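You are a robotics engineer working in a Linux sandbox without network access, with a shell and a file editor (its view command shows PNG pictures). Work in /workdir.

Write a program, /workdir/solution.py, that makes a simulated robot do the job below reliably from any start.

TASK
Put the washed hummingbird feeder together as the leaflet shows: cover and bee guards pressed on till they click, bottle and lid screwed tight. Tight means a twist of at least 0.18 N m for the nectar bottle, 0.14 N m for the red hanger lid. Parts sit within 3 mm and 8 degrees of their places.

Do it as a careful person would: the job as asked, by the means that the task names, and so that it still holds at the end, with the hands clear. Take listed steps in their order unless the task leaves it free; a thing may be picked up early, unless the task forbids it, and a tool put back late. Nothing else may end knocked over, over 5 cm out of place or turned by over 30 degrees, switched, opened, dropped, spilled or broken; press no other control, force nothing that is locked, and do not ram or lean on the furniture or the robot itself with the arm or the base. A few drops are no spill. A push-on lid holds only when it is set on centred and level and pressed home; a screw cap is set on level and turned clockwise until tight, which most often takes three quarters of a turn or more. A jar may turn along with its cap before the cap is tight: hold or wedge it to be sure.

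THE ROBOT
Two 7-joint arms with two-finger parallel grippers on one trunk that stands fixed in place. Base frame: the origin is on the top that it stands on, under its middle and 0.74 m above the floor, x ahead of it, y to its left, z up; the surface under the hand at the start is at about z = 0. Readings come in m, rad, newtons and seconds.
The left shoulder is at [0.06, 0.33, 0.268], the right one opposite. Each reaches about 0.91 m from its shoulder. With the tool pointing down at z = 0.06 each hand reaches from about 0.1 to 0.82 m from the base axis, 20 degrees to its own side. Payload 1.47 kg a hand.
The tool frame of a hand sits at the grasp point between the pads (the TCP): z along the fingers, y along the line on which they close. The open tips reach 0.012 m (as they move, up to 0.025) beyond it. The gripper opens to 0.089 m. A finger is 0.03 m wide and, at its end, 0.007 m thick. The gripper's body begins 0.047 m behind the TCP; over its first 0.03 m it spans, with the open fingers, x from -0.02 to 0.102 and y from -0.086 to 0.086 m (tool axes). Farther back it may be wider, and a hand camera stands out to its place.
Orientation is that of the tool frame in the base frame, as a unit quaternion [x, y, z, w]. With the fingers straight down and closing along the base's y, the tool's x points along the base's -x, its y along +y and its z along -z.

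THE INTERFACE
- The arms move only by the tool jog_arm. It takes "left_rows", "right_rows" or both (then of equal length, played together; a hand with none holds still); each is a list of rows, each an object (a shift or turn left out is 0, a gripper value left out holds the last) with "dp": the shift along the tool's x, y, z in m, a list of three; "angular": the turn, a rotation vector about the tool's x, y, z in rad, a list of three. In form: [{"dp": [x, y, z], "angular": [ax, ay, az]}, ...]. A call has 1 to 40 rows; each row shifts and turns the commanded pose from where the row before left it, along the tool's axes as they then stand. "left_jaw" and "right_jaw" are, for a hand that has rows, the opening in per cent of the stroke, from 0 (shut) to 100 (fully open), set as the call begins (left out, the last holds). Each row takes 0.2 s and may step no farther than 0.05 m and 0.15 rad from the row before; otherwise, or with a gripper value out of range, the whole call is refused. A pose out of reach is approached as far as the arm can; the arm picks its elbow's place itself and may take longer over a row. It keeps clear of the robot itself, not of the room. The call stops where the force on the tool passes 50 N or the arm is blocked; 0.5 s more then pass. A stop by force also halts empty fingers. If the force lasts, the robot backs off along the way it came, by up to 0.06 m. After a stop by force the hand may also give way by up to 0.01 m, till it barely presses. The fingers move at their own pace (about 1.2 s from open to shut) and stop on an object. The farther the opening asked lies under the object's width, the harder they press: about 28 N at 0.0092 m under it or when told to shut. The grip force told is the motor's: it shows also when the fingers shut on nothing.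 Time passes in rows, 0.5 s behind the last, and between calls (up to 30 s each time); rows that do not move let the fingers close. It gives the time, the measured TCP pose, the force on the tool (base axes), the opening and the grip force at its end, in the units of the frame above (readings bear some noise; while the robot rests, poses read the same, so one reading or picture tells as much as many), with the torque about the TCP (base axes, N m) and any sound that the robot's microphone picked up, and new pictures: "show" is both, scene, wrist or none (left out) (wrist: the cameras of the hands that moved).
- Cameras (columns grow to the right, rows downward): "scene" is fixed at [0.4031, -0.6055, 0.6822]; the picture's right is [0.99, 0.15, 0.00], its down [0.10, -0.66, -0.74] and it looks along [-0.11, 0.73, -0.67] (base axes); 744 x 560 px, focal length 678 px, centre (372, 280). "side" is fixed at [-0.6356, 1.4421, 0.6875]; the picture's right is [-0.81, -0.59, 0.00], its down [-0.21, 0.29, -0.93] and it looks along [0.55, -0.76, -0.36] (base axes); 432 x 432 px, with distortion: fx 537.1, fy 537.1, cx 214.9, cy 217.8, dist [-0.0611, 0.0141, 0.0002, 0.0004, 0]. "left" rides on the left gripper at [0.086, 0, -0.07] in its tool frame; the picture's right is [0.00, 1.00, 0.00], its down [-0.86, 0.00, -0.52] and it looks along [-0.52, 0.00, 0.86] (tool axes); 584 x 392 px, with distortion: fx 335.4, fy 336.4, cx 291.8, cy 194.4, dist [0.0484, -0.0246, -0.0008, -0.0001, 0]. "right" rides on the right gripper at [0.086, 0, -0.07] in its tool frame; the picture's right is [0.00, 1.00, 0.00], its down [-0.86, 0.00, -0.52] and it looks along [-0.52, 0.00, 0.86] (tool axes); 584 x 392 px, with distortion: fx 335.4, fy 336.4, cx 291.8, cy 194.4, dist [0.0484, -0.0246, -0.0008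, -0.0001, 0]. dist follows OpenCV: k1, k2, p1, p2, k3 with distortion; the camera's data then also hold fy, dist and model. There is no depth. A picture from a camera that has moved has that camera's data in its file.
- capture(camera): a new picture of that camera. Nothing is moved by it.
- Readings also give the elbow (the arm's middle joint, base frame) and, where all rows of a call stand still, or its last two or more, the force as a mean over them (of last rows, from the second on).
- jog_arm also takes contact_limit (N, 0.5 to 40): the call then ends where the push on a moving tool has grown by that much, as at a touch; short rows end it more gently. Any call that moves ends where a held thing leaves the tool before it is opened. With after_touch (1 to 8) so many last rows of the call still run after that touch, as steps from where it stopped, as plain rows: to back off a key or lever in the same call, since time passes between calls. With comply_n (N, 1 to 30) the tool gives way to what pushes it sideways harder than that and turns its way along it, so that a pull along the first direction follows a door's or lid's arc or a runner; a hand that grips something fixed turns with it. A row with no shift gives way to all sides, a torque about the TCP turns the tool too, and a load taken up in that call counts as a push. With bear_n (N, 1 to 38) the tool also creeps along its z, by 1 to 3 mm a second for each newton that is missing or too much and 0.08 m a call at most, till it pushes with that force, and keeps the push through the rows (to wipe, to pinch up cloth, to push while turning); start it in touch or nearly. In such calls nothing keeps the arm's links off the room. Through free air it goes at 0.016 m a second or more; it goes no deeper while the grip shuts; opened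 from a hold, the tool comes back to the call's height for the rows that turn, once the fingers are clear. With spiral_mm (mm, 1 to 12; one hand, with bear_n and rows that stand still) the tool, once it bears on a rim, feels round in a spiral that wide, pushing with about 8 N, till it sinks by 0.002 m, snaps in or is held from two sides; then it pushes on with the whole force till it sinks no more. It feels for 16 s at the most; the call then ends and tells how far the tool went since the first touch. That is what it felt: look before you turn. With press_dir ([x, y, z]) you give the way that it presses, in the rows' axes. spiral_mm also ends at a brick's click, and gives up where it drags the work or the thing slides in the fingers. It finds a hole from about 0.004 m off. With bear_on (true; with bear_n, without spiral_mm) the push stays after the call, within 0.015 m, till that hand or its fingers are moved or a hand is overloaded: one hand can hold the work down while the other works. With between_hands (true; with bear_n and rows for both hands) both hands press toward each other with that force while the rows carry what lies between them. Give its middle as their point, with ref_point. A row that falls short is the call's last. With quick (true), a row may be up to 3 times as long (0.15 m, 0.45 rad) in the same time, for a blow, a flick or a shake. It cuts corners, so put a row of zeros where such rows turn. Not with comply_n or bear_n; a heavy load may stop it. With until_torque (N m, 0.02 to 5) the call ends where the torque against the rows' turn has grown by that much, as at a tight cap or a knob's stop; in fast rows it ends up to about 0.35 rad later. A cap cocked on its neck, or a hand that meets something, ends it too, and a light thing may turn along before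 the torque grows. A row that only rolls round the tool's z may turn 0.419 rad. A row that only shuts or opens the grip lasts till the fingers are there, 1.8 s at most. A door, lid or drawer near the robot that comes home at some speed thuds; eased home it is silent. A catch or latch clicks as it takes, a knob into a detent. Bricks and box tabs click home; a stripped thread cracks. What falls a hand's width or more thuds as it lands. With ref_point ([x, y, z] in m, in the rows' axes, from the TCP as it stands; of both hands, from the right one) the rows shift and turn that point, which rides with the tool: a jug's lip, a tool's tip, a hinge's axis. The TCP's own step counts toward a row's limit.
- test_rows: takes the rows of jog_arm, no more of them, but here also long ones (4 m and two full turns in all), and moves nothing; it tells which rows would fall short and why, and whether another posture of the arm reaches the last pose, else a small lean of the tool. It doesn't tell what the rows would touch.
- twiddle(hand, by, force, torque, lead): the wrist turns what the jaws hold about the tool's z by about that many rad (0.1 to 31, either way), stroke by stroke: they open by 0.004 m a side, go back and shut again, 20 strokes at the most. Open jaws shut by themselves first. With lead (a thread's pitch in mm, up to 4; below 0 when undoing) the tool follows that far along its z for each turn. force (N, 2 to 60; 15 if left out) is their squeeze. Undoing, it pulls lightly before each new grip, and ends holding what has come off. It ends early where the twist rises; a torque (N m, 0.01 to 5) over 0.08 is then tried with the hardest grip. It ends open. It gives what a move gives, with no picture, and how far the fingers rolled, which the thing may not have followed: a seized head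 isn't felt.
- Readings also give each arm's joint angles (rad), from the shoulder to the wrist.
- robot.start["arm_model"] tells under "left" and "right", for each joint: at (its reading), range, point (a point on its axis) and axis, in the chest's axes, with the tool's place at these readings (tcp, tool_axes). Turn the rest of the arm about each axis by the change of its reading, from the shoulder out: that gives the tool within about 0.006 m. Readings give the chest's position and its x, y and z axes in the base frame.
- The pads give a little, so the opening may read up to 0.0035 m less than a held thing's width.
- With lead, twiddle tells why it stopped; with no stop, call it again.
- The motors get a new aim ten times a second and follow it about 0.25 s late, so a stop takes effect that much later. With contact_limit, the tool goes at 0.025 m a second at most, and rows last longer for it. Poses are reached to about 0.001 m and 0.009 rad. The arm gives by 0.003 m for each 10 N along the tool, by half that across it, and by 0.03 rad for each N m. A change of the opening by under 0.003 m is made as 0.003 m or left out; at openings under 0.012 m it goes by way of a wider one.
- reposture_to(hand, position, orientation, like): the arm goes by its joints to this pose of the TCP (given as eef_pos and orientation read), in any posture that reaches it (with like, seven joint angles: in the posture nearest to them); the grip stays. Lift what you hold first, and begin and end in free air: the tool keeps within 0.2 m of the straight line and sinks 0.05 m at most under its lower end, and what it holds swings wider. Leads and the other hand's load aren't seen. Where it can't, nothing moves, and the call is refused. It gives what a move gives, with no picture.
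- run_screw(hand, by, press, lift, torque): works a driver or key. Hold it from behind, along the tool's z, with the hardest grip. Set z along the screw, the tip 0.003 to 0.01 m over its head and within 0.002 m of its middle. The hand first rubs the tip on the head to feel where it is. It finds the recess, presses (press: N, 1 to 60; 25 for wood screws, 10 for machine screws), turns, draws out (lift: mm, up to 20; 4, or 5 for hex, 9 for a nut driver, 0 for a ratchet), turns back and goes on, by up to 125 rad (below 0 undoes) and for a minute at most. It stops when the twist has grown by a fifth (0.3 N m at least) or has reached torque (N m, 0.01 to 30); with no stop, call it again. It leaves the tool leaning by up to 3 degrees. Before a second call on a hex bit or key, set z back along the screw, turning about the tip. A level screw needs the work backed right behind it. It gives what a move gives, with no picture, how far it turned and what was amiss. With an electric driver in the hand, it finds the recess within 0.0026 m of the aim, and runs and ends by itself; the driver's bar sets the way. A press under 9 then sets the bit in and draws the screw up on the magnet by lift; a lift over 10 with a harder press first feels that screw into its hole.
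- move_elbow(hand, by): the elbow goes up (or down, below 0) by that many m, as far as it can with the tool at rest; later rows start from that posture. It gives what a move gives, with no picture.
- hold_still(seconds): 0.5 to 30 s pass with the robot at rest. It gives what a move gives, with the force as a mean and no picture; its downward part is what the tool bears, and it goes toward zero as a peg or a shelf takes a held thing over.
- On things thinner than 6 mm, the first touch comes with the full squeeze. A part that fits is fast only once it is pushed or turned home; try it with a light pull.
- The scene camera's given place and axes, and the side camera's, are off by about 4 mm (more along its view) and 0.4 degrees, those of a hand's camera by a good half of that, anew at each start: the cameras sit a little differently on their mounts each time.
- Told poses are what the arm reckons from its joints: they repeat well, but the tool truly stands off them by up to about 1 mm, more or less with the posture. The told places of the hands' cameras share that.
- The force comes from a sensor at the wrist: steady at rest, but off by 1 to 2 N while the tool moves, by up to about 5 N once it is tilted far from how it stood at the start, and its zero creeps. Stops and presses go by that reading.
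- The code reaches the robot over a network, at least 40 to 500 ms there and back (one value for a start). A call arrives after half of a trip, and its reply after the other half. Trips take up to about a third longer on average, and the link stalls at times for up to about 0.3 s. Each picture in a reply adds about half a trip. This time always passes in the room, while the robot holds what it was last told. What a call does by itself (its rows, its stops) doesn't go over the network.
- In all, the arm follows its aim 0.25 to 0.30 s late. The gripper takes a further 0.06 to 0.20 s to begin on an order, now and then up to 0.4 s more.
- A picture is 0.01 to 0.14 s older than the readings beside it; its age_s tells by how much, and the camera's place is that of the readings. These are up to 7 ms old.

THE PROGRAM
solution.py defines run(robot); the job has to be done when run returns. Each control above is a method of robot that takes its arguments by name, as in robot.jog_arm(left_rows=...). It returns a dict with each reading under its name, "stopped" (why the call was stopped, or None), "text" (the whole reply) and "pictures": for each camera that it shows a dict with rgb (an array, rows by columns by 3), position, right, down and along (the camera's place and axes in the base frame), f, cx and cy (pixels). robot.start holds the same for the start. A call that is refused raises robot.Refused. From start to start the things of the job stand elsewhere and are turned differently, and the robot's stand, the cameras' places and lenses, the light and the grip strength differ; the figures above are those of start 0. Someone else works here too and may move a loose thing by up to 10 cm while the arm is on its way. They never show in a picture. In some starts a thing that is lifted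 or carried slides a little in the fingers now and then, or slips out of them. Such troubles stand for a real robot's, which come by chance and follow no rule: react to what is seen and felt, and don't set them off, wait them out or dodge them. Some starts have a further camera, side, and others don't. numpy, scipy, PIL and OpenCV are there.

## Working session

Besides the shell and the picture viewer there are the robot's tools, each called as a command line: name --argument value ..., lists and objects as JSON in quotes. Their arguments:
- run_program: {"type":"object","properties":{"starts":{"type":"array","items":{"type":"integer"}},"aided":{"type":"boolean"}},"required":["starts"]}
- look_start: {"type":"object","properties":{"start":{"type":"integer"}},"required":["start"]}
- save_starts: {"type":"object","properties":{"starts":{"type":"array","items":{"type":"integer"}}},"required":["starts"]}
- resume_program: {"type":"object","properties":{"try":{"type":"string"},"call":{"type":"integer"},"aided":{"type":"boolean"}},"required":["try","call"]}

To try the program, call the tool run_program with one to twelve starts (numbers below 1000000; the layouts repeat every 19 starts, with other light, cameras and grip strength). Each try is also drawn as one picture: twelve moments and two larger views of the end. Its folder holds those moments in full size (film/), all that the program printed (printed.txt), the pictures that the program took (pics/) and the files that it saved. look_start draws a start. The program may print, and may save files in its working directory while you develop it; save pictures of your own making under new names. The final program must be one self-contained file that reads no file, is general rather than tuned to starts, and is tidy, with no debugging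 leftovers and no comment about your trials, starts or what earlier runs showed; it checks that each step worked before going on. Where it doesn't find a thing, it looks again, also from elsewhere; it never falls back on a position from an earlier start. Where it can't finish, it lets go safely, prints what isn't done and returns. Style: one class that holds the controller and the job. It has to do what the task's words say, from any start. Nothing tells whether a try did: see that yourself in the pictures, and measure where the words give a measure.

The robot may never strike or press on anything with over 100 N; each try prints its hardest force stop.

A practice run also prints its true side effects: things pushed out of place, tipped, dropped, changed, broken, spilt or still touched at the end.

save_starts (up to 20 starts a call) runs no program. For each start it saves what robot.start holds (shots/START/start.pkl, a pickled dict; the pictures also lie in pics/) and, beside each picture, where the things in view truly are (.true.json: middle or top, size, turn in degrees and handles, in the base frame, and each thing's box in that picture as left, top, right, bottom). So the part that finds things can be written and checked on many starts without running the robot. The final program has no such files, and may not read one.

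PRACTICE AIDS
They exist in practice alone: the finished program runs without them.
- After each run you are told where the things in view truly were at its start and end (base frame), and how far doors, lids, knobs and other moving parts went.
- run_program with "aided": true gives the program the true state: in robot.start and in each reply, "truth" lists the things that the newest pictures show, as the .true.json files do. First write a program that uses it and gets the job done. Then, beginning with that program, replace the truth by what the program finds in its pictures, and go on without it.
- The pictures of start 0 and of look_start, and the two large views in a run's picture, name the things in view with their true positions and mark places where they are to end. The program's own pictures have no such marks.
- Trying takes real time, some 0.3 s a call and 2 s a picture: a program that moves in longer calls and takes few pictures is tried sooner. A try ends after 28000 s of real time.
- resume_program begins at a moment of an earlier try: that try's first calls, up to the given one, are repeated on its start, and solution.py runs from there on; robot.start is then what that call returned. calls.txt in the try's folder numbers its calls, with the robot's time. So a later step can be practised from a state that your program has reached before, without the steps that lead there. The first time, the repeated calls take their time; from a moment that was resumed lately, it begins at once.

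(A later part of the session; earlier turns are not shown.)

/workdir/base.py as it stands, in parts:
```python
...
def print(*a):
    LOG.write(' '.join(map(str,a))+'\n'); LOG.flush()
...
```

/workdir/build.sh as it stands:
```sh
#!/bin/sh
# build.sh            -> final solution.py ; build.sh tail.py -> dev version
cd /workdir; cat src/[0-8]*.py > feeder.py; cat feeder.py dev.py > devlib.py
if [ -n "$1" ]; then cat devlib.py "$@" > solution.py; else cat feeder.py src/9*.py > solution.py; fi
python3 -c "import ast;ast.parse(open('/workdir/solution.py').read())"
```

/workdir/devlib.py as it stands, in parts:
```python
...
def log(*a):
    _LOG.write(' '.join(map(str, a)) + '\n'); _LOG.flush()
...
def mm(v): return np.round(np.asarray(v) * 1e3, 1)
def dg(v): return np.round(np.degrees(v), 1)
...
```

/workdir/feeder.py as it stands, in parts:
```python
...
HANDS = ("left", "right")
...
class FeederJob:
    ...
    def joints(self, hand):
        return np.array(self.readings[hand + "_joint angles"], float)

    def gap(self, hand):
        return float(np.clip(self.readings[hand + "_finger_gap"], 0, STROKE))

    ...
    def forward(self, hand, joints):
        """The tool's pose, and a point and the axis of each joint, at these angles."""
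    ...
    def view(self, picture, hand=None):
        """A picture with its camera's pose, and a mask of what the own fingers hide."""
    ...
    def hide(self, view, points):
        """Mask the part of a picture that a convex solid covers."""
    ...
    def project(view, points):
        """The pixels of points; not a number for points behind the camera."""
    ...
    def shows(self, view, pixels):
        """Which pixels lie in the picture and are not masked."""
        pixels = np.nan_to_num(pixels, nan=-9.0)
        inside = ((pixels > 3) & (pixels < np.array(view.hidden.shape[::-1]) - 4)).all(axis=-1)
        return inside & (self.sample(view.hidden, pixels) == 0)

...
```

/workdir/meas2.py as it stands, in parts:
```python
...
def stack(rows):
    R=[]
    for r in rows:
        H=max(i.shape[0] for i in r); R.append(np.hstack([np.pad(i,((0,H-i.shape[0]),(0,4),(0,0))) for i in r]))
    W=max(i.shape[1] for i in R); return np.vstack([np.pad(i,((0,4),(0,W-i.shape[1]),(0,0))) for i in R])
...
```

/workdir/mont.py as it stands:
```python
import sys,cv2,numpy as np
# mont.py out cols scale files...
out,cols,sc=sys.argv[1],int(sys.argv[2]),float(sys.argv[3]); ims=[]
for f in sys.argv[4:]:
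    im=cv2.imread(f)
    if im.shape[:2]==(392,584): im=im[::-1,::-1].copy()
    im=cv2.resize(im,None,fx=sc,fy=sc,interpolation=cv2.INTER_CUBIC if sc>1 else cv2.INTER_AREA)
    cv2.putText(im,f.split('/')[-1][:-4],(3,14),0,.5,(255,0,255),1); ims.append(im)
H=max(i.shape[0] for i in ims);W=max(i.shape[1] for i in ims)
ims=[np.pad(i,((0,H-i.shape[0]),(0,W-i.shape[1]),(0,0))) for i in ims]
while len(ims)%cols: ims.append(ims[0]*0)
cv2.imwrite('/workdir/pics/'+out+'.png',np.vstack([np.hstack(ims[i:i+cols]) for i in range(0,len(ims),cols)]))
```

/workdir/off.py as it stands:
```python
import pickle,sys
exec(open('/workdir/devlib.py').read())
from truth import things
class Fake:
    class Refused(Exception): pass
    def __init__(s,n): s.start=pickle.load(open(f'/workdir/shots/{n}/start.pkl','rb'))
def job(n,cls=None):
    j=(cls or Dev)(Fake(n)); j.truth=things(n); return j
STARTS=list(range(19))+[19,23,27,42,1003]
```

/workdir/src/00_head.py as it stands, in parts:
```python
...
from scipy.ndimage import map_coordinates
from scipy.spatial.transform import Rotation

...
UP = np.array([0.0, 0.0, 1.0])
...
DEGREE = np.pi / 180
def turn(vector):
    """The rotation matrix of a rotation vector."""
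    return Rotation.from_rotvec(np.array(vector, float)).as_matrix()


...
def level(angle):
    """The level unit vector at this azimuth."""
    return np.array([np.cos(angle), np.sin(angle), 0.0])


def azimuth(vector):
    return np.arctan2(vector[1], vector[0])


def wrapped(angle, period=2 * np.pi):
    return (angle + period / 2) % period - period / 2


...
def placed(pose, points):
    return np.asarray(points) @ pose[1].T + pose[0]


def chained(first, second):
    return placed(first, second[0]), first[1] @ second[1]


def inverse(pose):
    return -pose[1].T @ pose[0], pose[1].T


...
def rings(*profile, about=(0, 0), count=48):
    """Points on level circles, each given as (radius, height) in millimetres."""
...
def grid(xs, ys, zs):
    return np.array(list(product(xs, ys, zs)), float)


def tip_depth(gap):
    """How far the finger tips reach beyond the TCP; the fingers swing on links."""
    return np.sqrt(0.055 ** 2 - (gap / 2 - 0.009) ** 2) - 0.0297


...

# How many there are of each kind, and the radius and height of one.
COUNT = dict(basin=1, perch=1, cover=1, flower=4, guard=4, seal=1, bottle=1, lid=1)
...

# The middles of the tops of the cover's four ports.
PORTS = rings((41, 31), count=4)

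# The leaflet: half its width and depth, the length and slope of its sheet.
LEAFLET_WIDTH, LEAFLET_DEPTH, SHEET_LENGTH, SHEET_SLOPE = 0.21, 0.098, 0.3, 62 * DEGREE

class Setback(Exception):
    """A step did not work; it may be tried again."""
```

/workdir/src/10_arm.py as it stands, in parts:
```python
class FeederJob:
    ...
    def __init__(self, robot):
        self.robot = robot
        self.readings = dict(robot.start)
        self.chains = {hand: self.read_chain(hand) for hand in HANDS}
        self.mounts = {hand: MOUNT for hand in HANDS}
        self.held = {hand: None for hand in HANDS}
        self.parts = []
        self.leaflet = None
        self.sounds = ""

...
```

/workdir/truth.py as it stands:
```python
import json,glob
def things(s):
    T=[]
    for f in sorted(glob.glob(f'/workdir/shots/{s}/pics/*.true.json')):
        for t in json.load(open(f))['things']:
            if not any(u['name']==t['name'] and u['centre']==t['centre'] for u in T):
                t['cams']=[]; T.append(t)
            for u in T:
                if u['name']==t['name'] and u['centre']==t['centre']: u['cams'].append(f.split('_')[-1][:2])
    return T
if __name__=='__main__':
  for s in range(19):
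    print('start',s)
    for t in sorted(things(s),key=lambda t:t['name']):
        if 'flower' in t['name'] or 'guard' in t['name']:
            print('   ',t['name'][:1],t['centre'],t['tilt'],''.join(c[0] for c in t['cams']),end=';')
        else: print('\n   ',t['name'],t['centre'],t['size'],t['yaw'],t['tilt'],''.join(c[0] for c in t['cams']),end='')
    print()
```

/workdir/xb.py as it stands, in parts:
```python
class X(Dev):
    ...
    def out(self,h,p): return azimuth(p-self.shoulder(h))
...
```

View /workdir/pics/out.png

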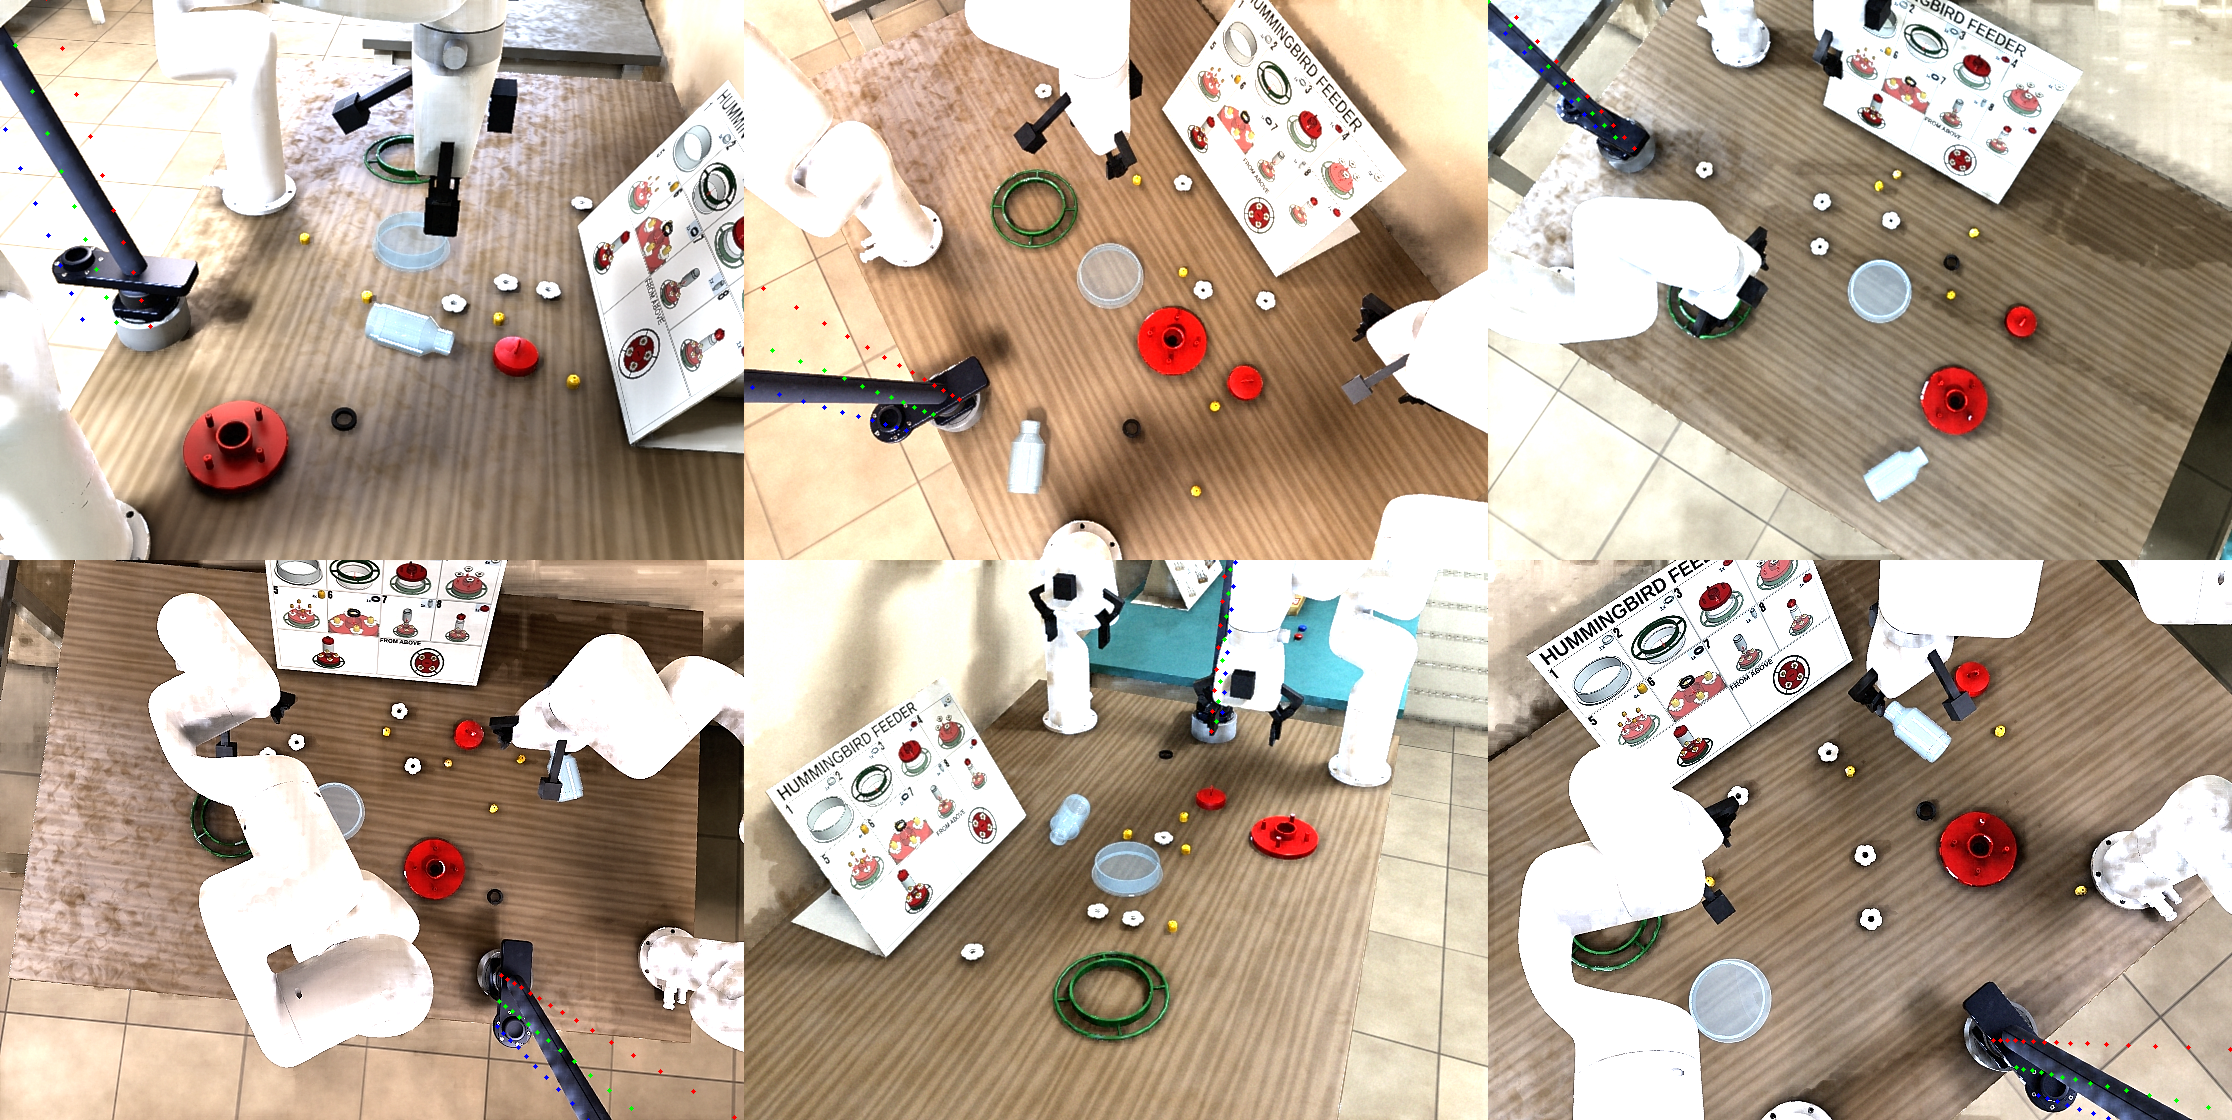

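```bash
cd /workdir
python3 - <<'E'
import re
s=open('/workdir/src/00_head.py').read()
old=s[s.index("# How many there are of each kind"):s.index("# The middles of the tops")]
new='''# How many there are of each kind, and the cylinders that enclose one: radius,
# lower end, upper end.
COUNT = dict(basin=1, perch=1, cover=1, flower=4, guard=4, seal=1, bottle=1, lid=1)
BULK = dict(basin=[(0.062, 0, 0.004), (0.056, 0, 0.030)], perch=[(0.086, 0, 0.005), (0.061, 0, 0.014)],
            cover=[(0.0605, 0, 0.013), (0.045, 0, 0.031)], flower=[(0.017, 0, 0.011)],
            guard=[(0.0076, 0, 0.0145)], seal=[(0.0155, 0, 0.006)],
            bottle=[(0.028, 0.022, 0.112), (0.0155, 0, 0.022)], lid=[(0.0295, 0, 0.02), (0.012, 0, 0.037)])

# Balls (x, y, z, radius) that enclose a finger, from the middle of its pad's lower
# edge, the rest of the hand, from the TCP, and the pole between the arms.
FINGER = np.vstack([
    np.c_[grid((-0.0115, -0.004, 0.004, 0.0115), (0.0035,), (-0.003, -0.009, -0.015)), [0.0045] * 12],
    np.c_[grid((-0.008, 0.008), (0.007,), (-0.026, -0.038)), [0.01] * 4],
    [(0, 0.016, -0.055, 0.018), (0, 0.02, -0.072, 0.022)]])
HAND = np.vstack([
    np.c_[grid((0,), (-0.02, 0.02), (-0.073,)), [0.028] * 2],
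    np.c_[grid((0,), (-0.022, 0.022), (-0.1, -0.13)), [0.042] * 4],
    [(0, 0, -0.165, 0.05), (0, 0, -0.205, 0.052), (-0.053, 0, -0.11, 0.032),
     (0.088, 0, -0.076, 0.026), (0.064, 0, -0.098, 0.018)]])
POLE = np.vstack([
    [(0, 0, 0.02, 0.055), (0, 0, 0.07, 0.055), (0.04, 0, 0.09, 0.035), (-0.06, 0, 0.1, 0.045)],
    np.linspace((0, 0, 0.12, 0.03), (-0.12, 0, 0.8, 0.03), 18)])

'''
s=s.replace(old,new)
open('/workdir/src/00_head.py','w').write(s)
E
cat > src/15_room.py <<'E'
    # ---------------------------------------------------------------- clearance

    @staticmethod
    def hand_balls(tool, gap):
        finger = FINGER + [0, gap / 2, tip_depth(gap), 0]
        balls = np.r_[finger, finger * [1, -1, 1, 1], HAND]
        return np.c_[placed(tool, balls[:, :3]), balls[:, 3]]

    def arm_balls(self, hand, joints):
        """The tool's pose and balls round the links: the column first, the wrist last."""
        tool, points, axes = self.forward(hand, joints)
        shoulder, upper, elbow, wrist = points[1], points[2], points[3], points[4]
        fore = wrist + axes[4] * (axes[4] @ (elbow - wrist))
        balls = [np.linspace([*shoulder[:2], 0.01, 0.058], [*shoulder, 0.058], 7),
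                 np.linspace([*shoulder, 0.095], [*upper, 0.06], 5),
                 [[*elbow, 0.09]],
                 np.linspace([*fore, 0.06], [*wrist, 0.07], 6),
                 [[*(points[6] - 0.09 * tool[1][:, 2]), 0.06]]]
        return tool, np.vstack(balls)

    def robot_balls(self, hand, joints=None):
        tool, arm = self.arm_balls(hand, self.joints(hand) if joints is None else joints)
        return np.r_[arm, self.hand_balls(tool, self.gap(hand))]
E
./build.sh xb.py; python3 - <<'E'
exec(open('/workdir/off.py').read())
ims=[]
for n,c in ((0,'scene'),(7,'scene'),(15,'scene'),(16,'scene'),(0,'side'),(6,'scene')):
    j=job(n); v=j.view(j.readings['pictures'][c]); im=np.clip(v.rgb*1.3,0,255).astype(np.uint8)[...,::-1].copy()
    S=1 if c=='scene' else 560/432
    im=cv2.resize(im,None,fx=S,fy=S)
    for b in np.r_[j.robot_balls('left'),j.robot_balls('right'),POLE]:
        p=j.project(v,b[:3])
        if np.isfinite(p).all(): cv2.circle(im,tuple(map(int,p*S)),int(S*b[3]*v.focal[0]/((b[:3]-v.camera[0])@v.camera[1][:,2])),(0,0,255),1)
    ims.append(np.pad(im,((0,560-im.shape[0]),(0,744-im.shape[1]),(0,0))))
cv2.imwrite('pics/out.png',np.vstack([np.hstack(ims[:3]),np.hstack(ims[3:])]))
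E
```

```text
(no output)
```

View /workdir/pics/out.png

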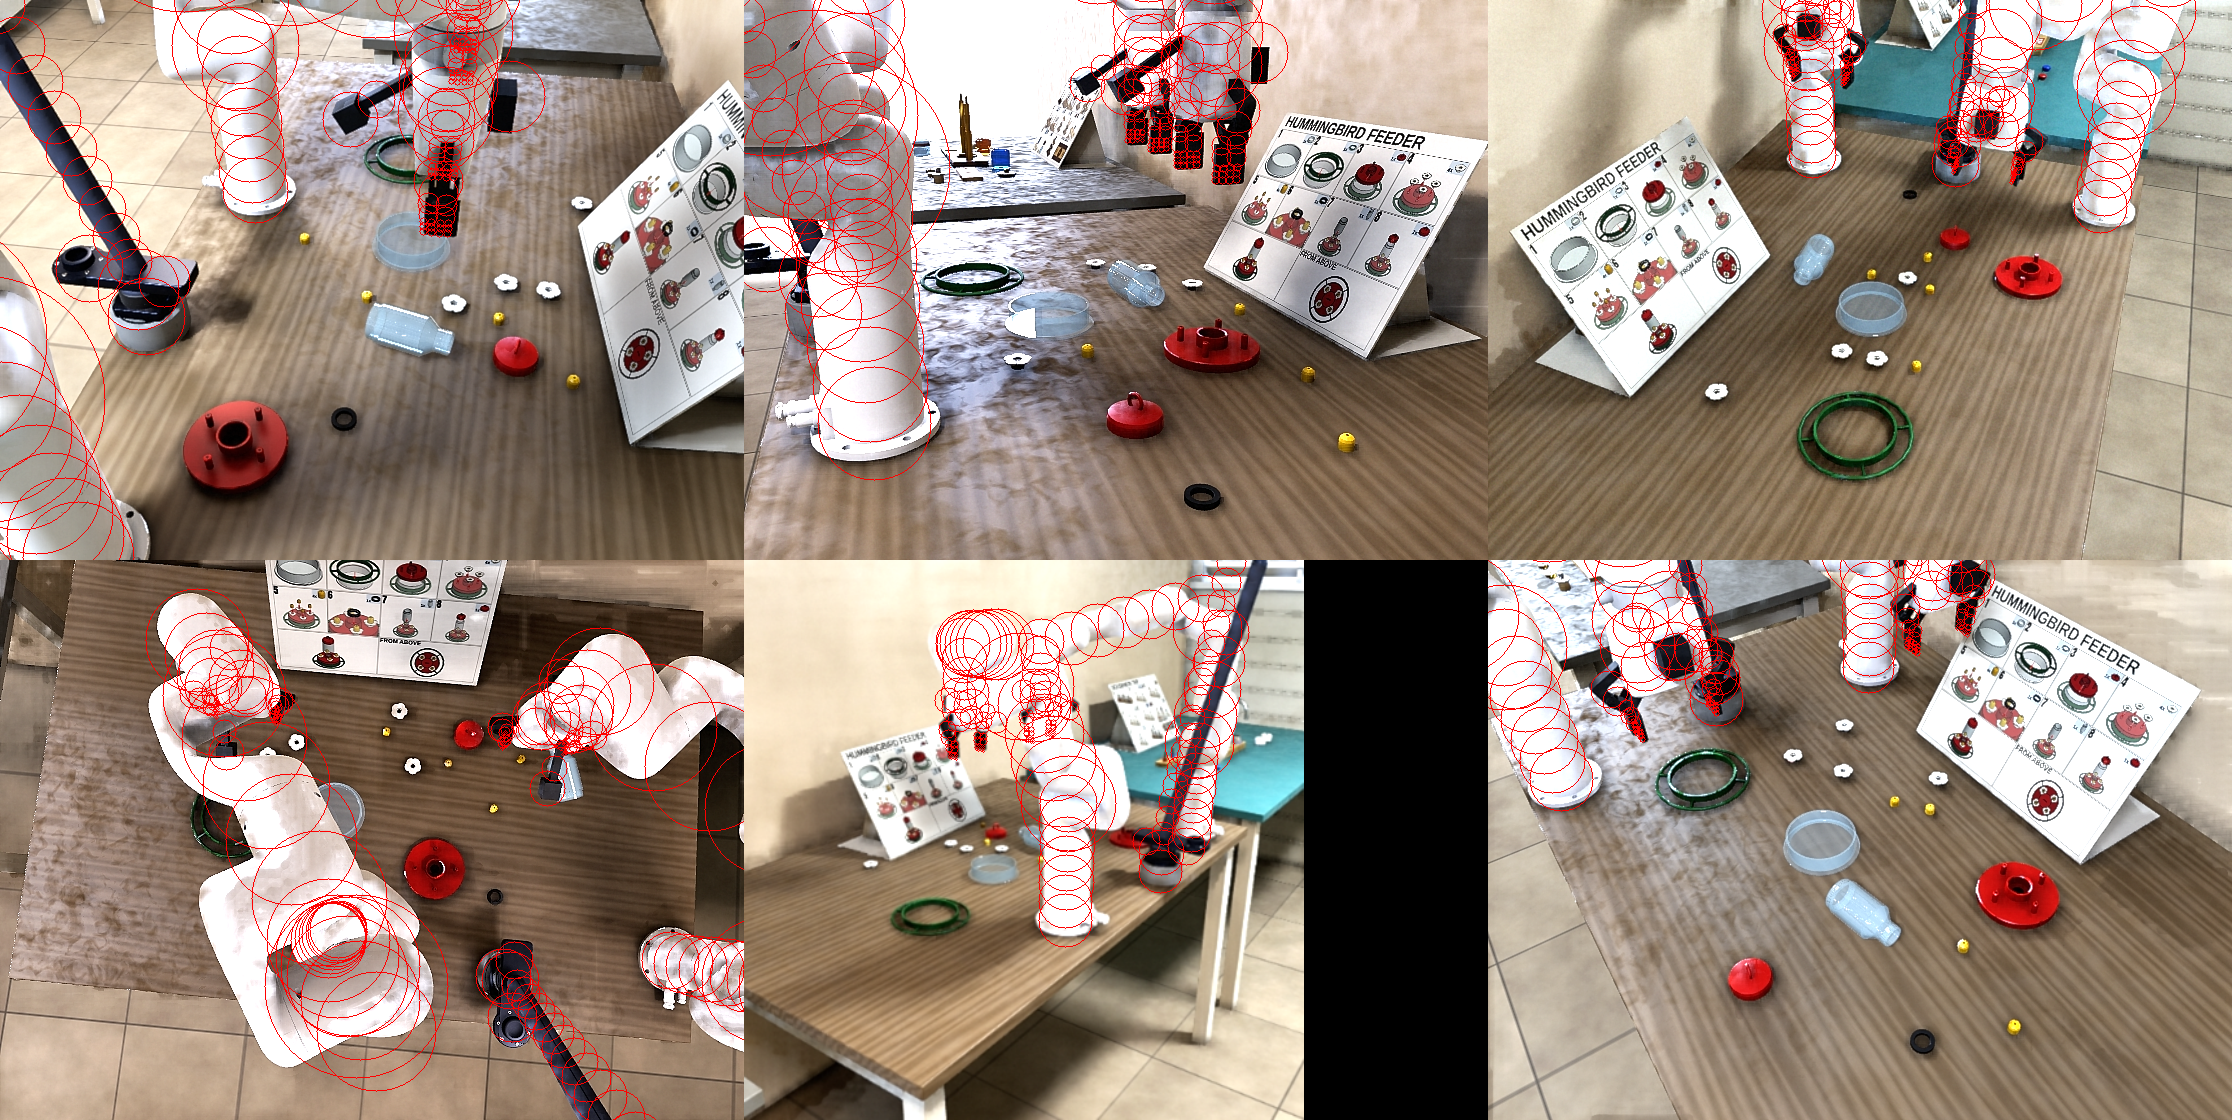

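```bash
cd /workdir && python3 - <<'E'
exec(open('/workdir/off.py').read())
ims=[]
for n,c in ((16,'scene'),(2,'scene'),(14,'scene'),(0,'side'),(3,'side'),(15,'side')):
    j=job(n); v=j.view(j.readings['pictures'][c]); im=np.clip(v.rgb*1.,0,255).astype(np.uint8)[...,::-1].copy()
    S=1 if c=='scene' else 560/432
    im=cv2.resize(im,None,fx=S,fy=S)
    for h in HANDS:
        _,P,A=j.forward(h,j.joints(h))
        for k in (1,3,5):
            for s,col in ((1,(0,0,255)),(-1,(255,0,0))):
                b=np.r_[P[k]+s*.065*A[k],.05]
                p=j.project(v,b[:3])
                if np.isfinite(p).all(): cv2.circle(im,tuple(map(int,p*S)),int(S*b[3]*v.focal[0]/((b[:3]-v.camera[0])@v.camera[1][:,2])),col,1); cv2.putText(im,str(k+1),tuple(map(int,p*S)),0,.6,col,2)
    ims.append(np.pad(im,((0,560-im.shape[0]),(0,744-im.shape[1]),(0,0))))
cv2.imwrite('pics/out.png',np.vstack([np.hstack(ims[:3]),np.hstack(ims[3:])]))
E
```

```text
(no output)
```

View /workdir/pics/out.png

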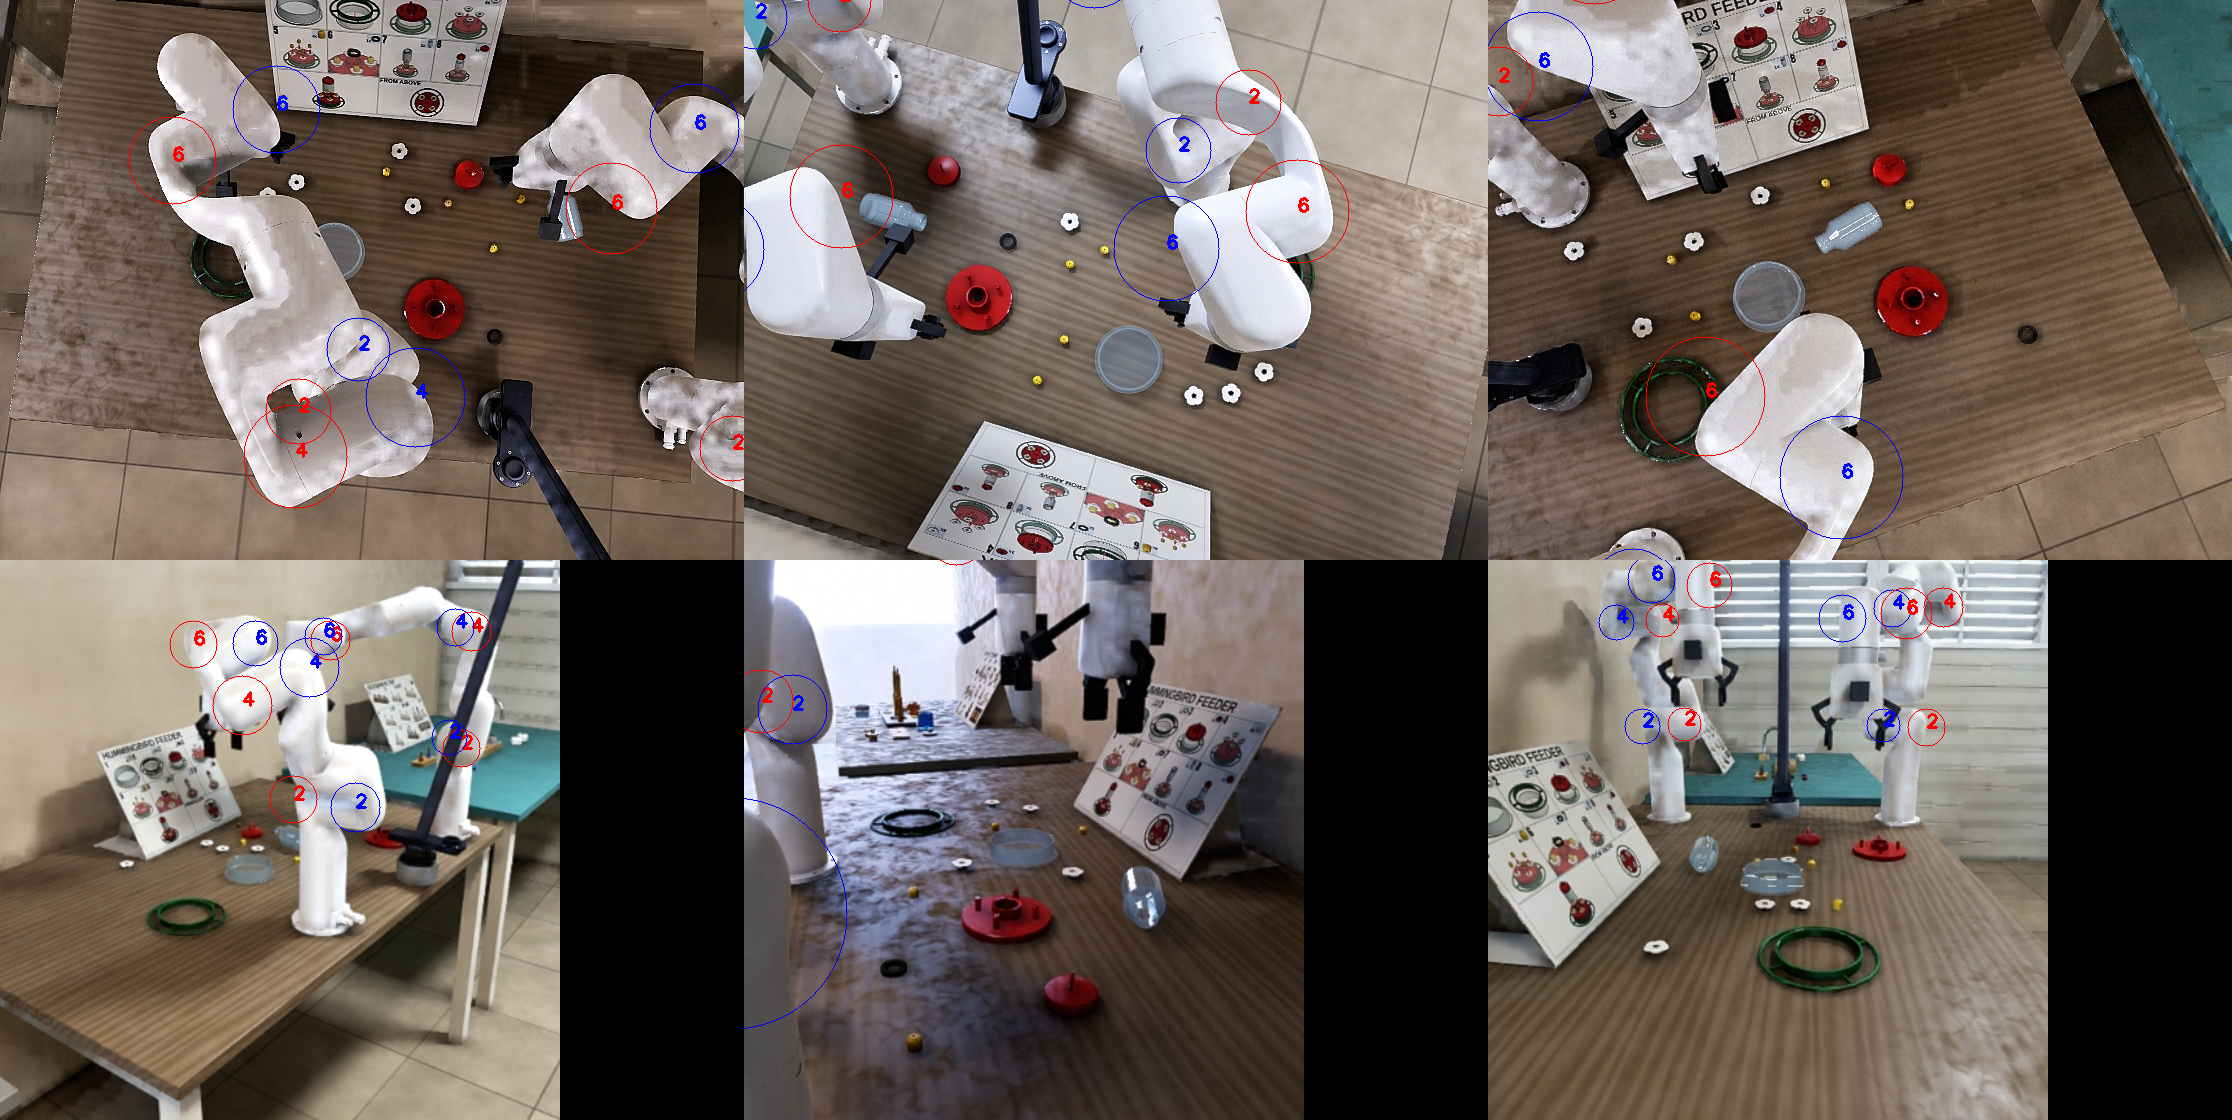

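```bash
cd /workdir && python3 - <<'E'
s=open('/workdir/src/00_head.py').read()
s=s.replace("np.linspace((0, 0, 0.12, 0.03), (-0.12, 0, 0.8, 0.03), 18)])","np.linspace((0, 0, 0.12, 0.03), (-0.16, 0, 0.8, 0.03), 18)])")
old=s[s.index("# The leaflet: half its width"):s.index("class Setback")]
new='''# The leaflet: half its width and depth, its height, the way its sheet rises from
# its foot, and the red pictures on the sheet (across, up the sheet).
LEAFLET = np.array([0.21, 0.0965, 0.265])
SHEET = np.array([0, np.cos(62 * DEGREE), np.sin(62 * DEGREE)])
DRAWINGS = np.array([[across / 1000, -LEAFLET[1], 0] + up / 1000 * SHEET for across, up in (
    (50, 233), (150, 218), (-150, 130), (-75, 115), (-25, 113), (50, 120), (150, 120), (150, 157),
    (-101, 84), (-101, 35), (101, 48))])

# The part of the table that the hands can reach, as a map.
MAP_CORNER, MAP_SIZE = np.array([-0.15, -1.0]), np.array([1.2, 2.0])


'''
s=s.replace(old,new)
open('/workdir/src/00_head.py','w').write(s)
E
cat > src/15_room.py <<'E'
    # --------------------------------------------------------------- clearance

    @staticmethod
    def hand_balls(tool, gap):
        finger = FINGER + [0, gap / 2, tip_depth(gap), 0]
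        balls = np.r_[finger, finger * [1, -1, 1, 1], HAND]
        return np.c_[placed(tool, balls[:, :3]), balls[:, 3]]

    @staticmethod
    def part_balls(kind, pose):
        points = np.vstack([rings((1e3 * radius, 1e3 * low), (1e3 * radius, 1e3 * high), count=12)
                            for radius, low, high in BULK[kind]])
        return np.c_[placed(pose, points), np.zeros(len(points))]

    def column_balls(self, hand):
        return np.linspace([*self.shoulder(hand)[:2], 0.005, 0.064], [*self.shoulder(hand), 0.054], 10)

    def arm_balls(self, hand, joints):
        """The tool's pose at these angles, and balls round the links that move."""
        tool, points, axes = self.forward(hand, joints)
        shoulder, upper, elbow, wrist = points[1:5]
        bulges = 0.062 * np.sign(axes[0, 2]) * axes
        fore = wrist + axes[4] * (axes[4] @ (elbow - wrist))
        middle, lower = (shoulder + upper) / 2, (fore + wrist) / 2
        centres = [shoulder + bulges[1], (shoulder + middle) / 2 + bulges[1], middle, upper,
                   elbow - bulges[3], fore - bulges[3] / 2, (fore + lower) / 2, lower,
                   (lower + wrist) / 2 - bulges[5], wrist - bulges[5], wrist, points[6] - 0.1 * tool[1][:, 2]]
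        return tool, np.c_[centres, np.full(len(centres), 0.062)]

    def robot_balls(self, hand, joints=None):
        """Balls round an arm, its hand and what that holds."""
        tool, arm = self.arm_balls(hand, self.joints(hand) if joints is None else joints)
        part = self.held[hand]
        load = [self.part_balls(part.kind, chained(tool, part.in_hand))] if part else []
        return np.vstack([arm, self.hand_balls(tool, self.gap(hand)), *load])

    @staticmethod
    def between(first, second):
        """The least distance between two sets of balls."""
        return float((cdist(first[:, :3], second[:, :3]) - first[:, 3:] - second[:, 3]).min())

    def from_leaflet(self, points):
        """How far points are from the leaflet and from the wall that it stands against."""
        if self.leaflet is None:
            return np.full(len(points), np.inf)
        local = placed(inverse(self.leaflet), points)
        front = (local + [0, LEAFLET[1], 0]) @ np.cross([1, 0, 0], SHEET)
        side = np.abs(local[:, 0]) - LEAFLET[0]
        profile = np.maximum(front, local[:, 2] - LEAFLET[2])
        sheet = np.hypot(np.maximum(side, 0), np.maximum(profile, 0)) + np.minimum(np.maximum(side, profile), 0)
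        askew = wrapped(azimuth(self.leaflet[1][:, 1]), np.pi / 2)
        toward = level(azimuth(self.leaflet[1][:, 1]) - askew)
        wall = (self.leaflet[0] - points) @ toward + LEAFLET[1] + LEAFLET[0] * abs(np.sin(askew))
        return np.minimum(sheet - 0.008, wall)

    def from_parts(self, points, skip=()):
        """How far points are from the parts that no hand holds."""
        distances = np.full(len(points), np.inf)
        for part in self.parts:
            if part not in skip and part not in self.held.values():
                local = (points - part.pose[0]) @ part.pose[1]
                reach = np.hypot(local[:, 0], local[:, 1])
                for radius, low, high in BULK[part.kind]:
                    beside, beyond = reach - radius, np.maximum(low - local[:, 2], local[:, 2] - high)
                    outside = np.hypot(np.maximum(beside, 0), np.maximum(beyond, 0))
                    distances = np.minimum(distances, outside + np.minimum(np.maximum(beside, beyond), 0))
        return distances

    def room(self, balls, skip=()):
        """How much room balls have from the parts, the leaflet, the wall and the robot's stand."""
        things = np.minimum(self.from_parts(balls[:, :3], skip), self.from_leaflet(balls[:, :3]))
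        return min((things - balls[:, 3]).min(), self.between(balls, self.stand))

    def passage(self, hand, joints):
        """How much room an arm has in this posture, from the table too."""
        balls = self.robot_balls(hand, joints)
        upper, rest = balls[:3], balls[3:]
        return min(self.room(rest), (rest[:, 2] - rest[:, 3]).min(), self.between(upper, rest[9:]),
                   (self.from_leaflet(upper[:, :3]) - upper[:, 3]).min())
E
cat > src/40_find.py <<'E'
    # ---------------------------------------------------------- finding things

    def screen(self, view):
        """Mask what the robot, its loads and the leaflet hide of the table."""
        balls = [self.stand] + [self.robot_balls(hand) for hand in HANDS if hand != view.hand]
        circle = rings((1200, 0), count=10)
        for *centre, radius in np.vstack(balls):
            ray = centre - view.camera[0]
            facing = Rotation.align_vectors([ray], [UP])[0].as_matrix()
            if ray @ view.camera[1][:, 2] > 0.3 * np.linalg.norm(ray):
                self.hide(view, placed((centre, facing), circle * max(radius, 0.01)))
        for part in filter(None, self.held.values()):
            self.hide(view, self.part_balls(part.kind, self.carried(part))[:, :3])
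        if self.leaflet is not None:
            foot = grid((-1.05, 1.05), (-1.1, 1), (0,)) * LEAFLET
            top = grid((-1.05, 1.05), (0.4,), (1.04,)) * LEAFLET
            corners = placed(self.leaflet, np.r_[foot, top])
            self.hide(view, np.vstack([np.linspace(first, second, 12) for first in corners for second in corners]))
        return view

    def overhead(self, view, image, height, cell):
        """An image laid onto the map at this height, and the cells that it shows."""
        xs, ys = (np.arange(0, size, cell) + corner for corner, size in zip(MAP_CORNER, MAP_SIZE))
        points = np.stack(np.broadcast_arrays(xs[:, None], ys, height), axis=-1)
        pixels = np.nan_to_num(self.project(view, points), nan=-9.0).clip(-9, 9999).astype(np.float32)
        return (cv2.remap(image, pixels, None, cv2.INTER_LINEAR),
                cv2.remap(1 - view.hidden, pixels, None, cv2.INTER_NEAREST) > 0)

    def find_leaflet(self, views):
        """The leaflet's pose by its red drawings on white paper, and how well they agree."""
        cell, layers = 0.008, []
        for view in views:
            logs = np.log(cv2.GaussianBlur(view.rgb, (0, 0), 1) + 8)
            span = view.focal[0] * 0.012 / max(np.linalg.norm(view.camera[0] - [0.5, 0, 0.1]), 0.4)
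            red = np.clip((logs[..., 0] - logs[..., 1:].max(axis=2) - 0.2) / 0.3, 0, 1)
            pale = np.clip(2.5 - np.ptp(logs, axis=2) / 0.15, 0, 1) * (view.rgb.min(axis=2) > 50)
            mark = np.sqrt(cv2.GaussianBlur(red, (0, 0), span)) * cv2.GaussianBlur(pale.astype(np.float32), (0, 0), 2.5 * span)
            layers.append([np.minimum(self.overhead(view, mark, spot[2], cell)[0], 0.35) / 0.35 for spot in DRAWINGS])
        layers = np.array(layers, np.float32)
        layers = layers.max(axis=0) + 0.2 * layers.sum(axis=0)
        best = (0, None)
        for yaw in np.arange(0, 360, 2) * DEGREE:
            votes = sum(np.roll(layer, np.round(-spot[:2] / cell).astype(int), (0, 1))
                        for layer, spot in zip(layers, DRAWINGS @ turn(yaw * UP).T)) / len(DRAWINGS)
            peak = np.unravel_index(np.argmax(votes), votes.shape)
            if votes[peak] > best[0]:
                best = votes[peak], (np.r_[MAP_CORNER + cell * np.array(peak), 0], turn(yaw * UP))
        return best[1], best[0]
E
python3 - <<'E'
s=open('/workdir/src/00_head.py').read()
s=s.replace("from scipy.spatial.transform","from scipy.spatial.distance import cdist\nfrom scipy.spatial.transform")
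open('/workdir/src/00_head.py','w').write(s)
s=open('/workdir/src/10_arm.py').read()
s=s.replace("        self.mounts =","        self.stand = np.vstack([POLE] + [self.column_balls(hand) for hand in HANDS])\n        self.mounts =")
open('/workdir/src/10_arm.py','w').write(s)
E
./build.sh xb.py; cat > t_leaf.py <<'E'
exec(open('/workdir/off.py').read())
for n in STARTS:
    j=job(n); t0=time.time(); P=j.readings['pictures']; T=[t for t in j.truth if t['name']=='leaflet'][0]; out=f"{n} "
    for cams in (('scene','left','right','side'),('scene','left','right'),('scene',)):
        vs=[j.screen(j.view(P[c],c if c in HANDS else None)) for c in cams]
        pose,q=j.find_leaflet(vs); out+=f"| q{q:.2f} err {mm(pose[0][:2]-T['centre'][:2])} {dg(wrapped(azimuth(pose[1][:,0])-T['yaw']*DEGREE)):.0f} "
    print(out,f"{time.time()-t0:.1f}s")
E
python3 t_leaf.py
```

```text
0 | q1.56 err [ 2. -4.] -2 | q1.31 err [ 2. -4.] -2 | q1.07 err [2. 4.] 2  1.1s
1 | q1.65 err [ 5. -4.] -3 | q1.46 err [ 5. -4.] -3 | q1.03 err [-67.  84.] 175  0.9s
2 | q1.46 err [0. 4.] 0 | q1.30 err [-8. -4.] 2 | q1.12 err [0. 4.] 0  0.9s
3 | q1.44 err [ 7. -6.] -2 | q1.20 err [ 7. -6.] -2 | q0.88 err [-9. 10.] -90  0.9s
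4 | q1.46 err [-2. -2.] -2 | q1.28 err [-2. -2.] -2 | q1.11 err [-2. -2.] -2  0.9s
5 | q1.51 err [2. 4.] 0 | q1.34 err [2. 4.] 0 | q1.19 err [2. 4.] 0  0.9s
6 | q1.47 err [-7.  2.] 4 | q1.32 err [-7.  2.] 4 | q1.17 err [-7. 10.] 0  0.9s
7 | q1.55 err [-7. -8.] 2 | q1.40 err [-7. -8.] 2 | q1.18 err [ -7. -16.] 0  0.9s
8 | q1.61 err [-2.  5.] 2 | q1.43 err [-2.  5.] 4 | q1.08 err [6. 5.] -2  0.9s
9 | q1.51 err [0. 2.] 0 | q1.30 err [-8.  2.] -2 | q1.14 err [ -8. -14.] 2  0.9s
10 | q1.57 err [ 4. -1.] 0 | q1.31 err [-4. -1.] -8 | q1.02 err [4. 7.] 0  1.0s
11 | q1.51 err [-3. -4.] -1 | q1.24 err [-3. -4.] -1 | q0.97 err [  13. -188.] -107  0.9s
12 | q1.48 err [ 5. -1.] -1 | q1.32 err [ 5. -1.] -1 | q1.11 err [5. 7.] 1  0.9s
13 | q1.49 err [ 3. -7.] -0 | q1.31 err [11.  1.] -4 | q1.19 err [11.  1.] -4  1.0s
14 | q1.45 err [ -6. -11.] 1 | q1.25 err [-6. -3.] -3 | q0.90 err [194.  -3.] -117  0.9s
15 | q1.43 err [-4. -2.] -1 | q1.26 err [-4. -2.] -1 | q1.12 err [12.  6.] -1  0.9s
16 | q1.58 err [-1. -1.] 0 | q1.40 err [-1. -1.] 0 | q1.19 err [ 7. -1.] 0  0.9s
17 | q1.38 err [-3. 10.] 1 | q1.22 err [-3. 10.] 1 | q1.06 err [-3.  2.] 1  1.0s
18 | q1.53 err [-5.  0.] 0 | q1.36 err [-5.  0.] 0 | q1.11 err [ 11. -16.] 0  0.9s
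19 | q1.57 err [  2. -12.] -2 | q1.40 err [ 2. -4.] 2 | q1.16 err [18.  4.] -2  0.9s
23 | q1.46 err [ 6. -2.] 2 | q1.28 err [ 6. -2.] 2 | q1.15 err [6. 6.] -2  0.9s
27 | q1.59 err [  6. -11.] -4 | q1.41 err [  6. -11.] -4 | q0.91 err [  6. -19.] -2  0.9s
42 | q1.42 err [ 6. -2.] 0 | q1.25 err [  6. -10.] -2 | q1.08 err [  6. -10.] 0  0.9s
1003 | q1.48 err [-4.  6.] 1 | q1.29 err [-4.  6.] 1 | q1.18 err [4. 6.] 1  1.0s
```

```bash
cd /workdir && python3 - <<'E'
exec(open('/workdir/off.py').read())
# rectified sheet for choosing blank spots
ims=[]
for n,c in ((6,'scene'),(15,'scene'),(5,'scene')):
    j=job(n); v=j.view(j.readings['pictures'][c]); T=[t for t in j.truth if t['name']=='leaflet'][0]; pose=(np.r_[T['centre'][:2],0],turn(T['yaw']*DEGREE*UP)); print(T)
    U,S=np.meshgrid(np.arange(-240,240,.8),np.arange(330,-30,-.8))
    P=np.stack([U/1e3,0*U-LEAFLET[1],0*U],-1)+S[...,None]/1e3*SHEET
    im=cv2.remap(v.rgb,j.project(v,placed(pose,P)).astype(np.float32),None,1).astype(np.uint8)[...,::-1].copy()
    for u in range(-210,211,70):
        for s in range(0,301,50): cv2.circle(im,(int((u+240)/.8),int((330-s)/.8)),2,(255,0,0),-1)
    ims.append(im)
cv2.imwrite('pics/out.png',np.hstack(ims))
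E
```

```text
{'name': 'leaflet', 'centre': [0.505, 0.374, 0.133], 'size': [0.42, 0.193, 0.265], 'yaw': 0.0, 'tilt': 0, 'foot_top_z': [0.0, 0.265], 'box': [338, -7, 591, 395], 'cams': ['le', 'ri', 'sc', 'si']}
{'name': 'leaflet', 'centre': [0.654, -0.366, 0.133], 'size': [0.42, 0.193, 0.265], 'yaw': 175.0, 'tilt': 0, 'foot_top_z': [0.0, 0.265], 'box': [-7, 330, 15, 388], 'cams': ['le', 'ri', 'sc', 'si']}
{'name': 'leaflet', 'centre': [0.712, 0.108, 0.133], 'size': [0.42, 0.193, 0.265], 'yaw': -92.0, 'tilt': 0, 'foot_top_z': [0.0, 0.265], 'box': [136, 237, 441, 394], 'cams': ['le', 'ri', 'sc', 'si']}
```

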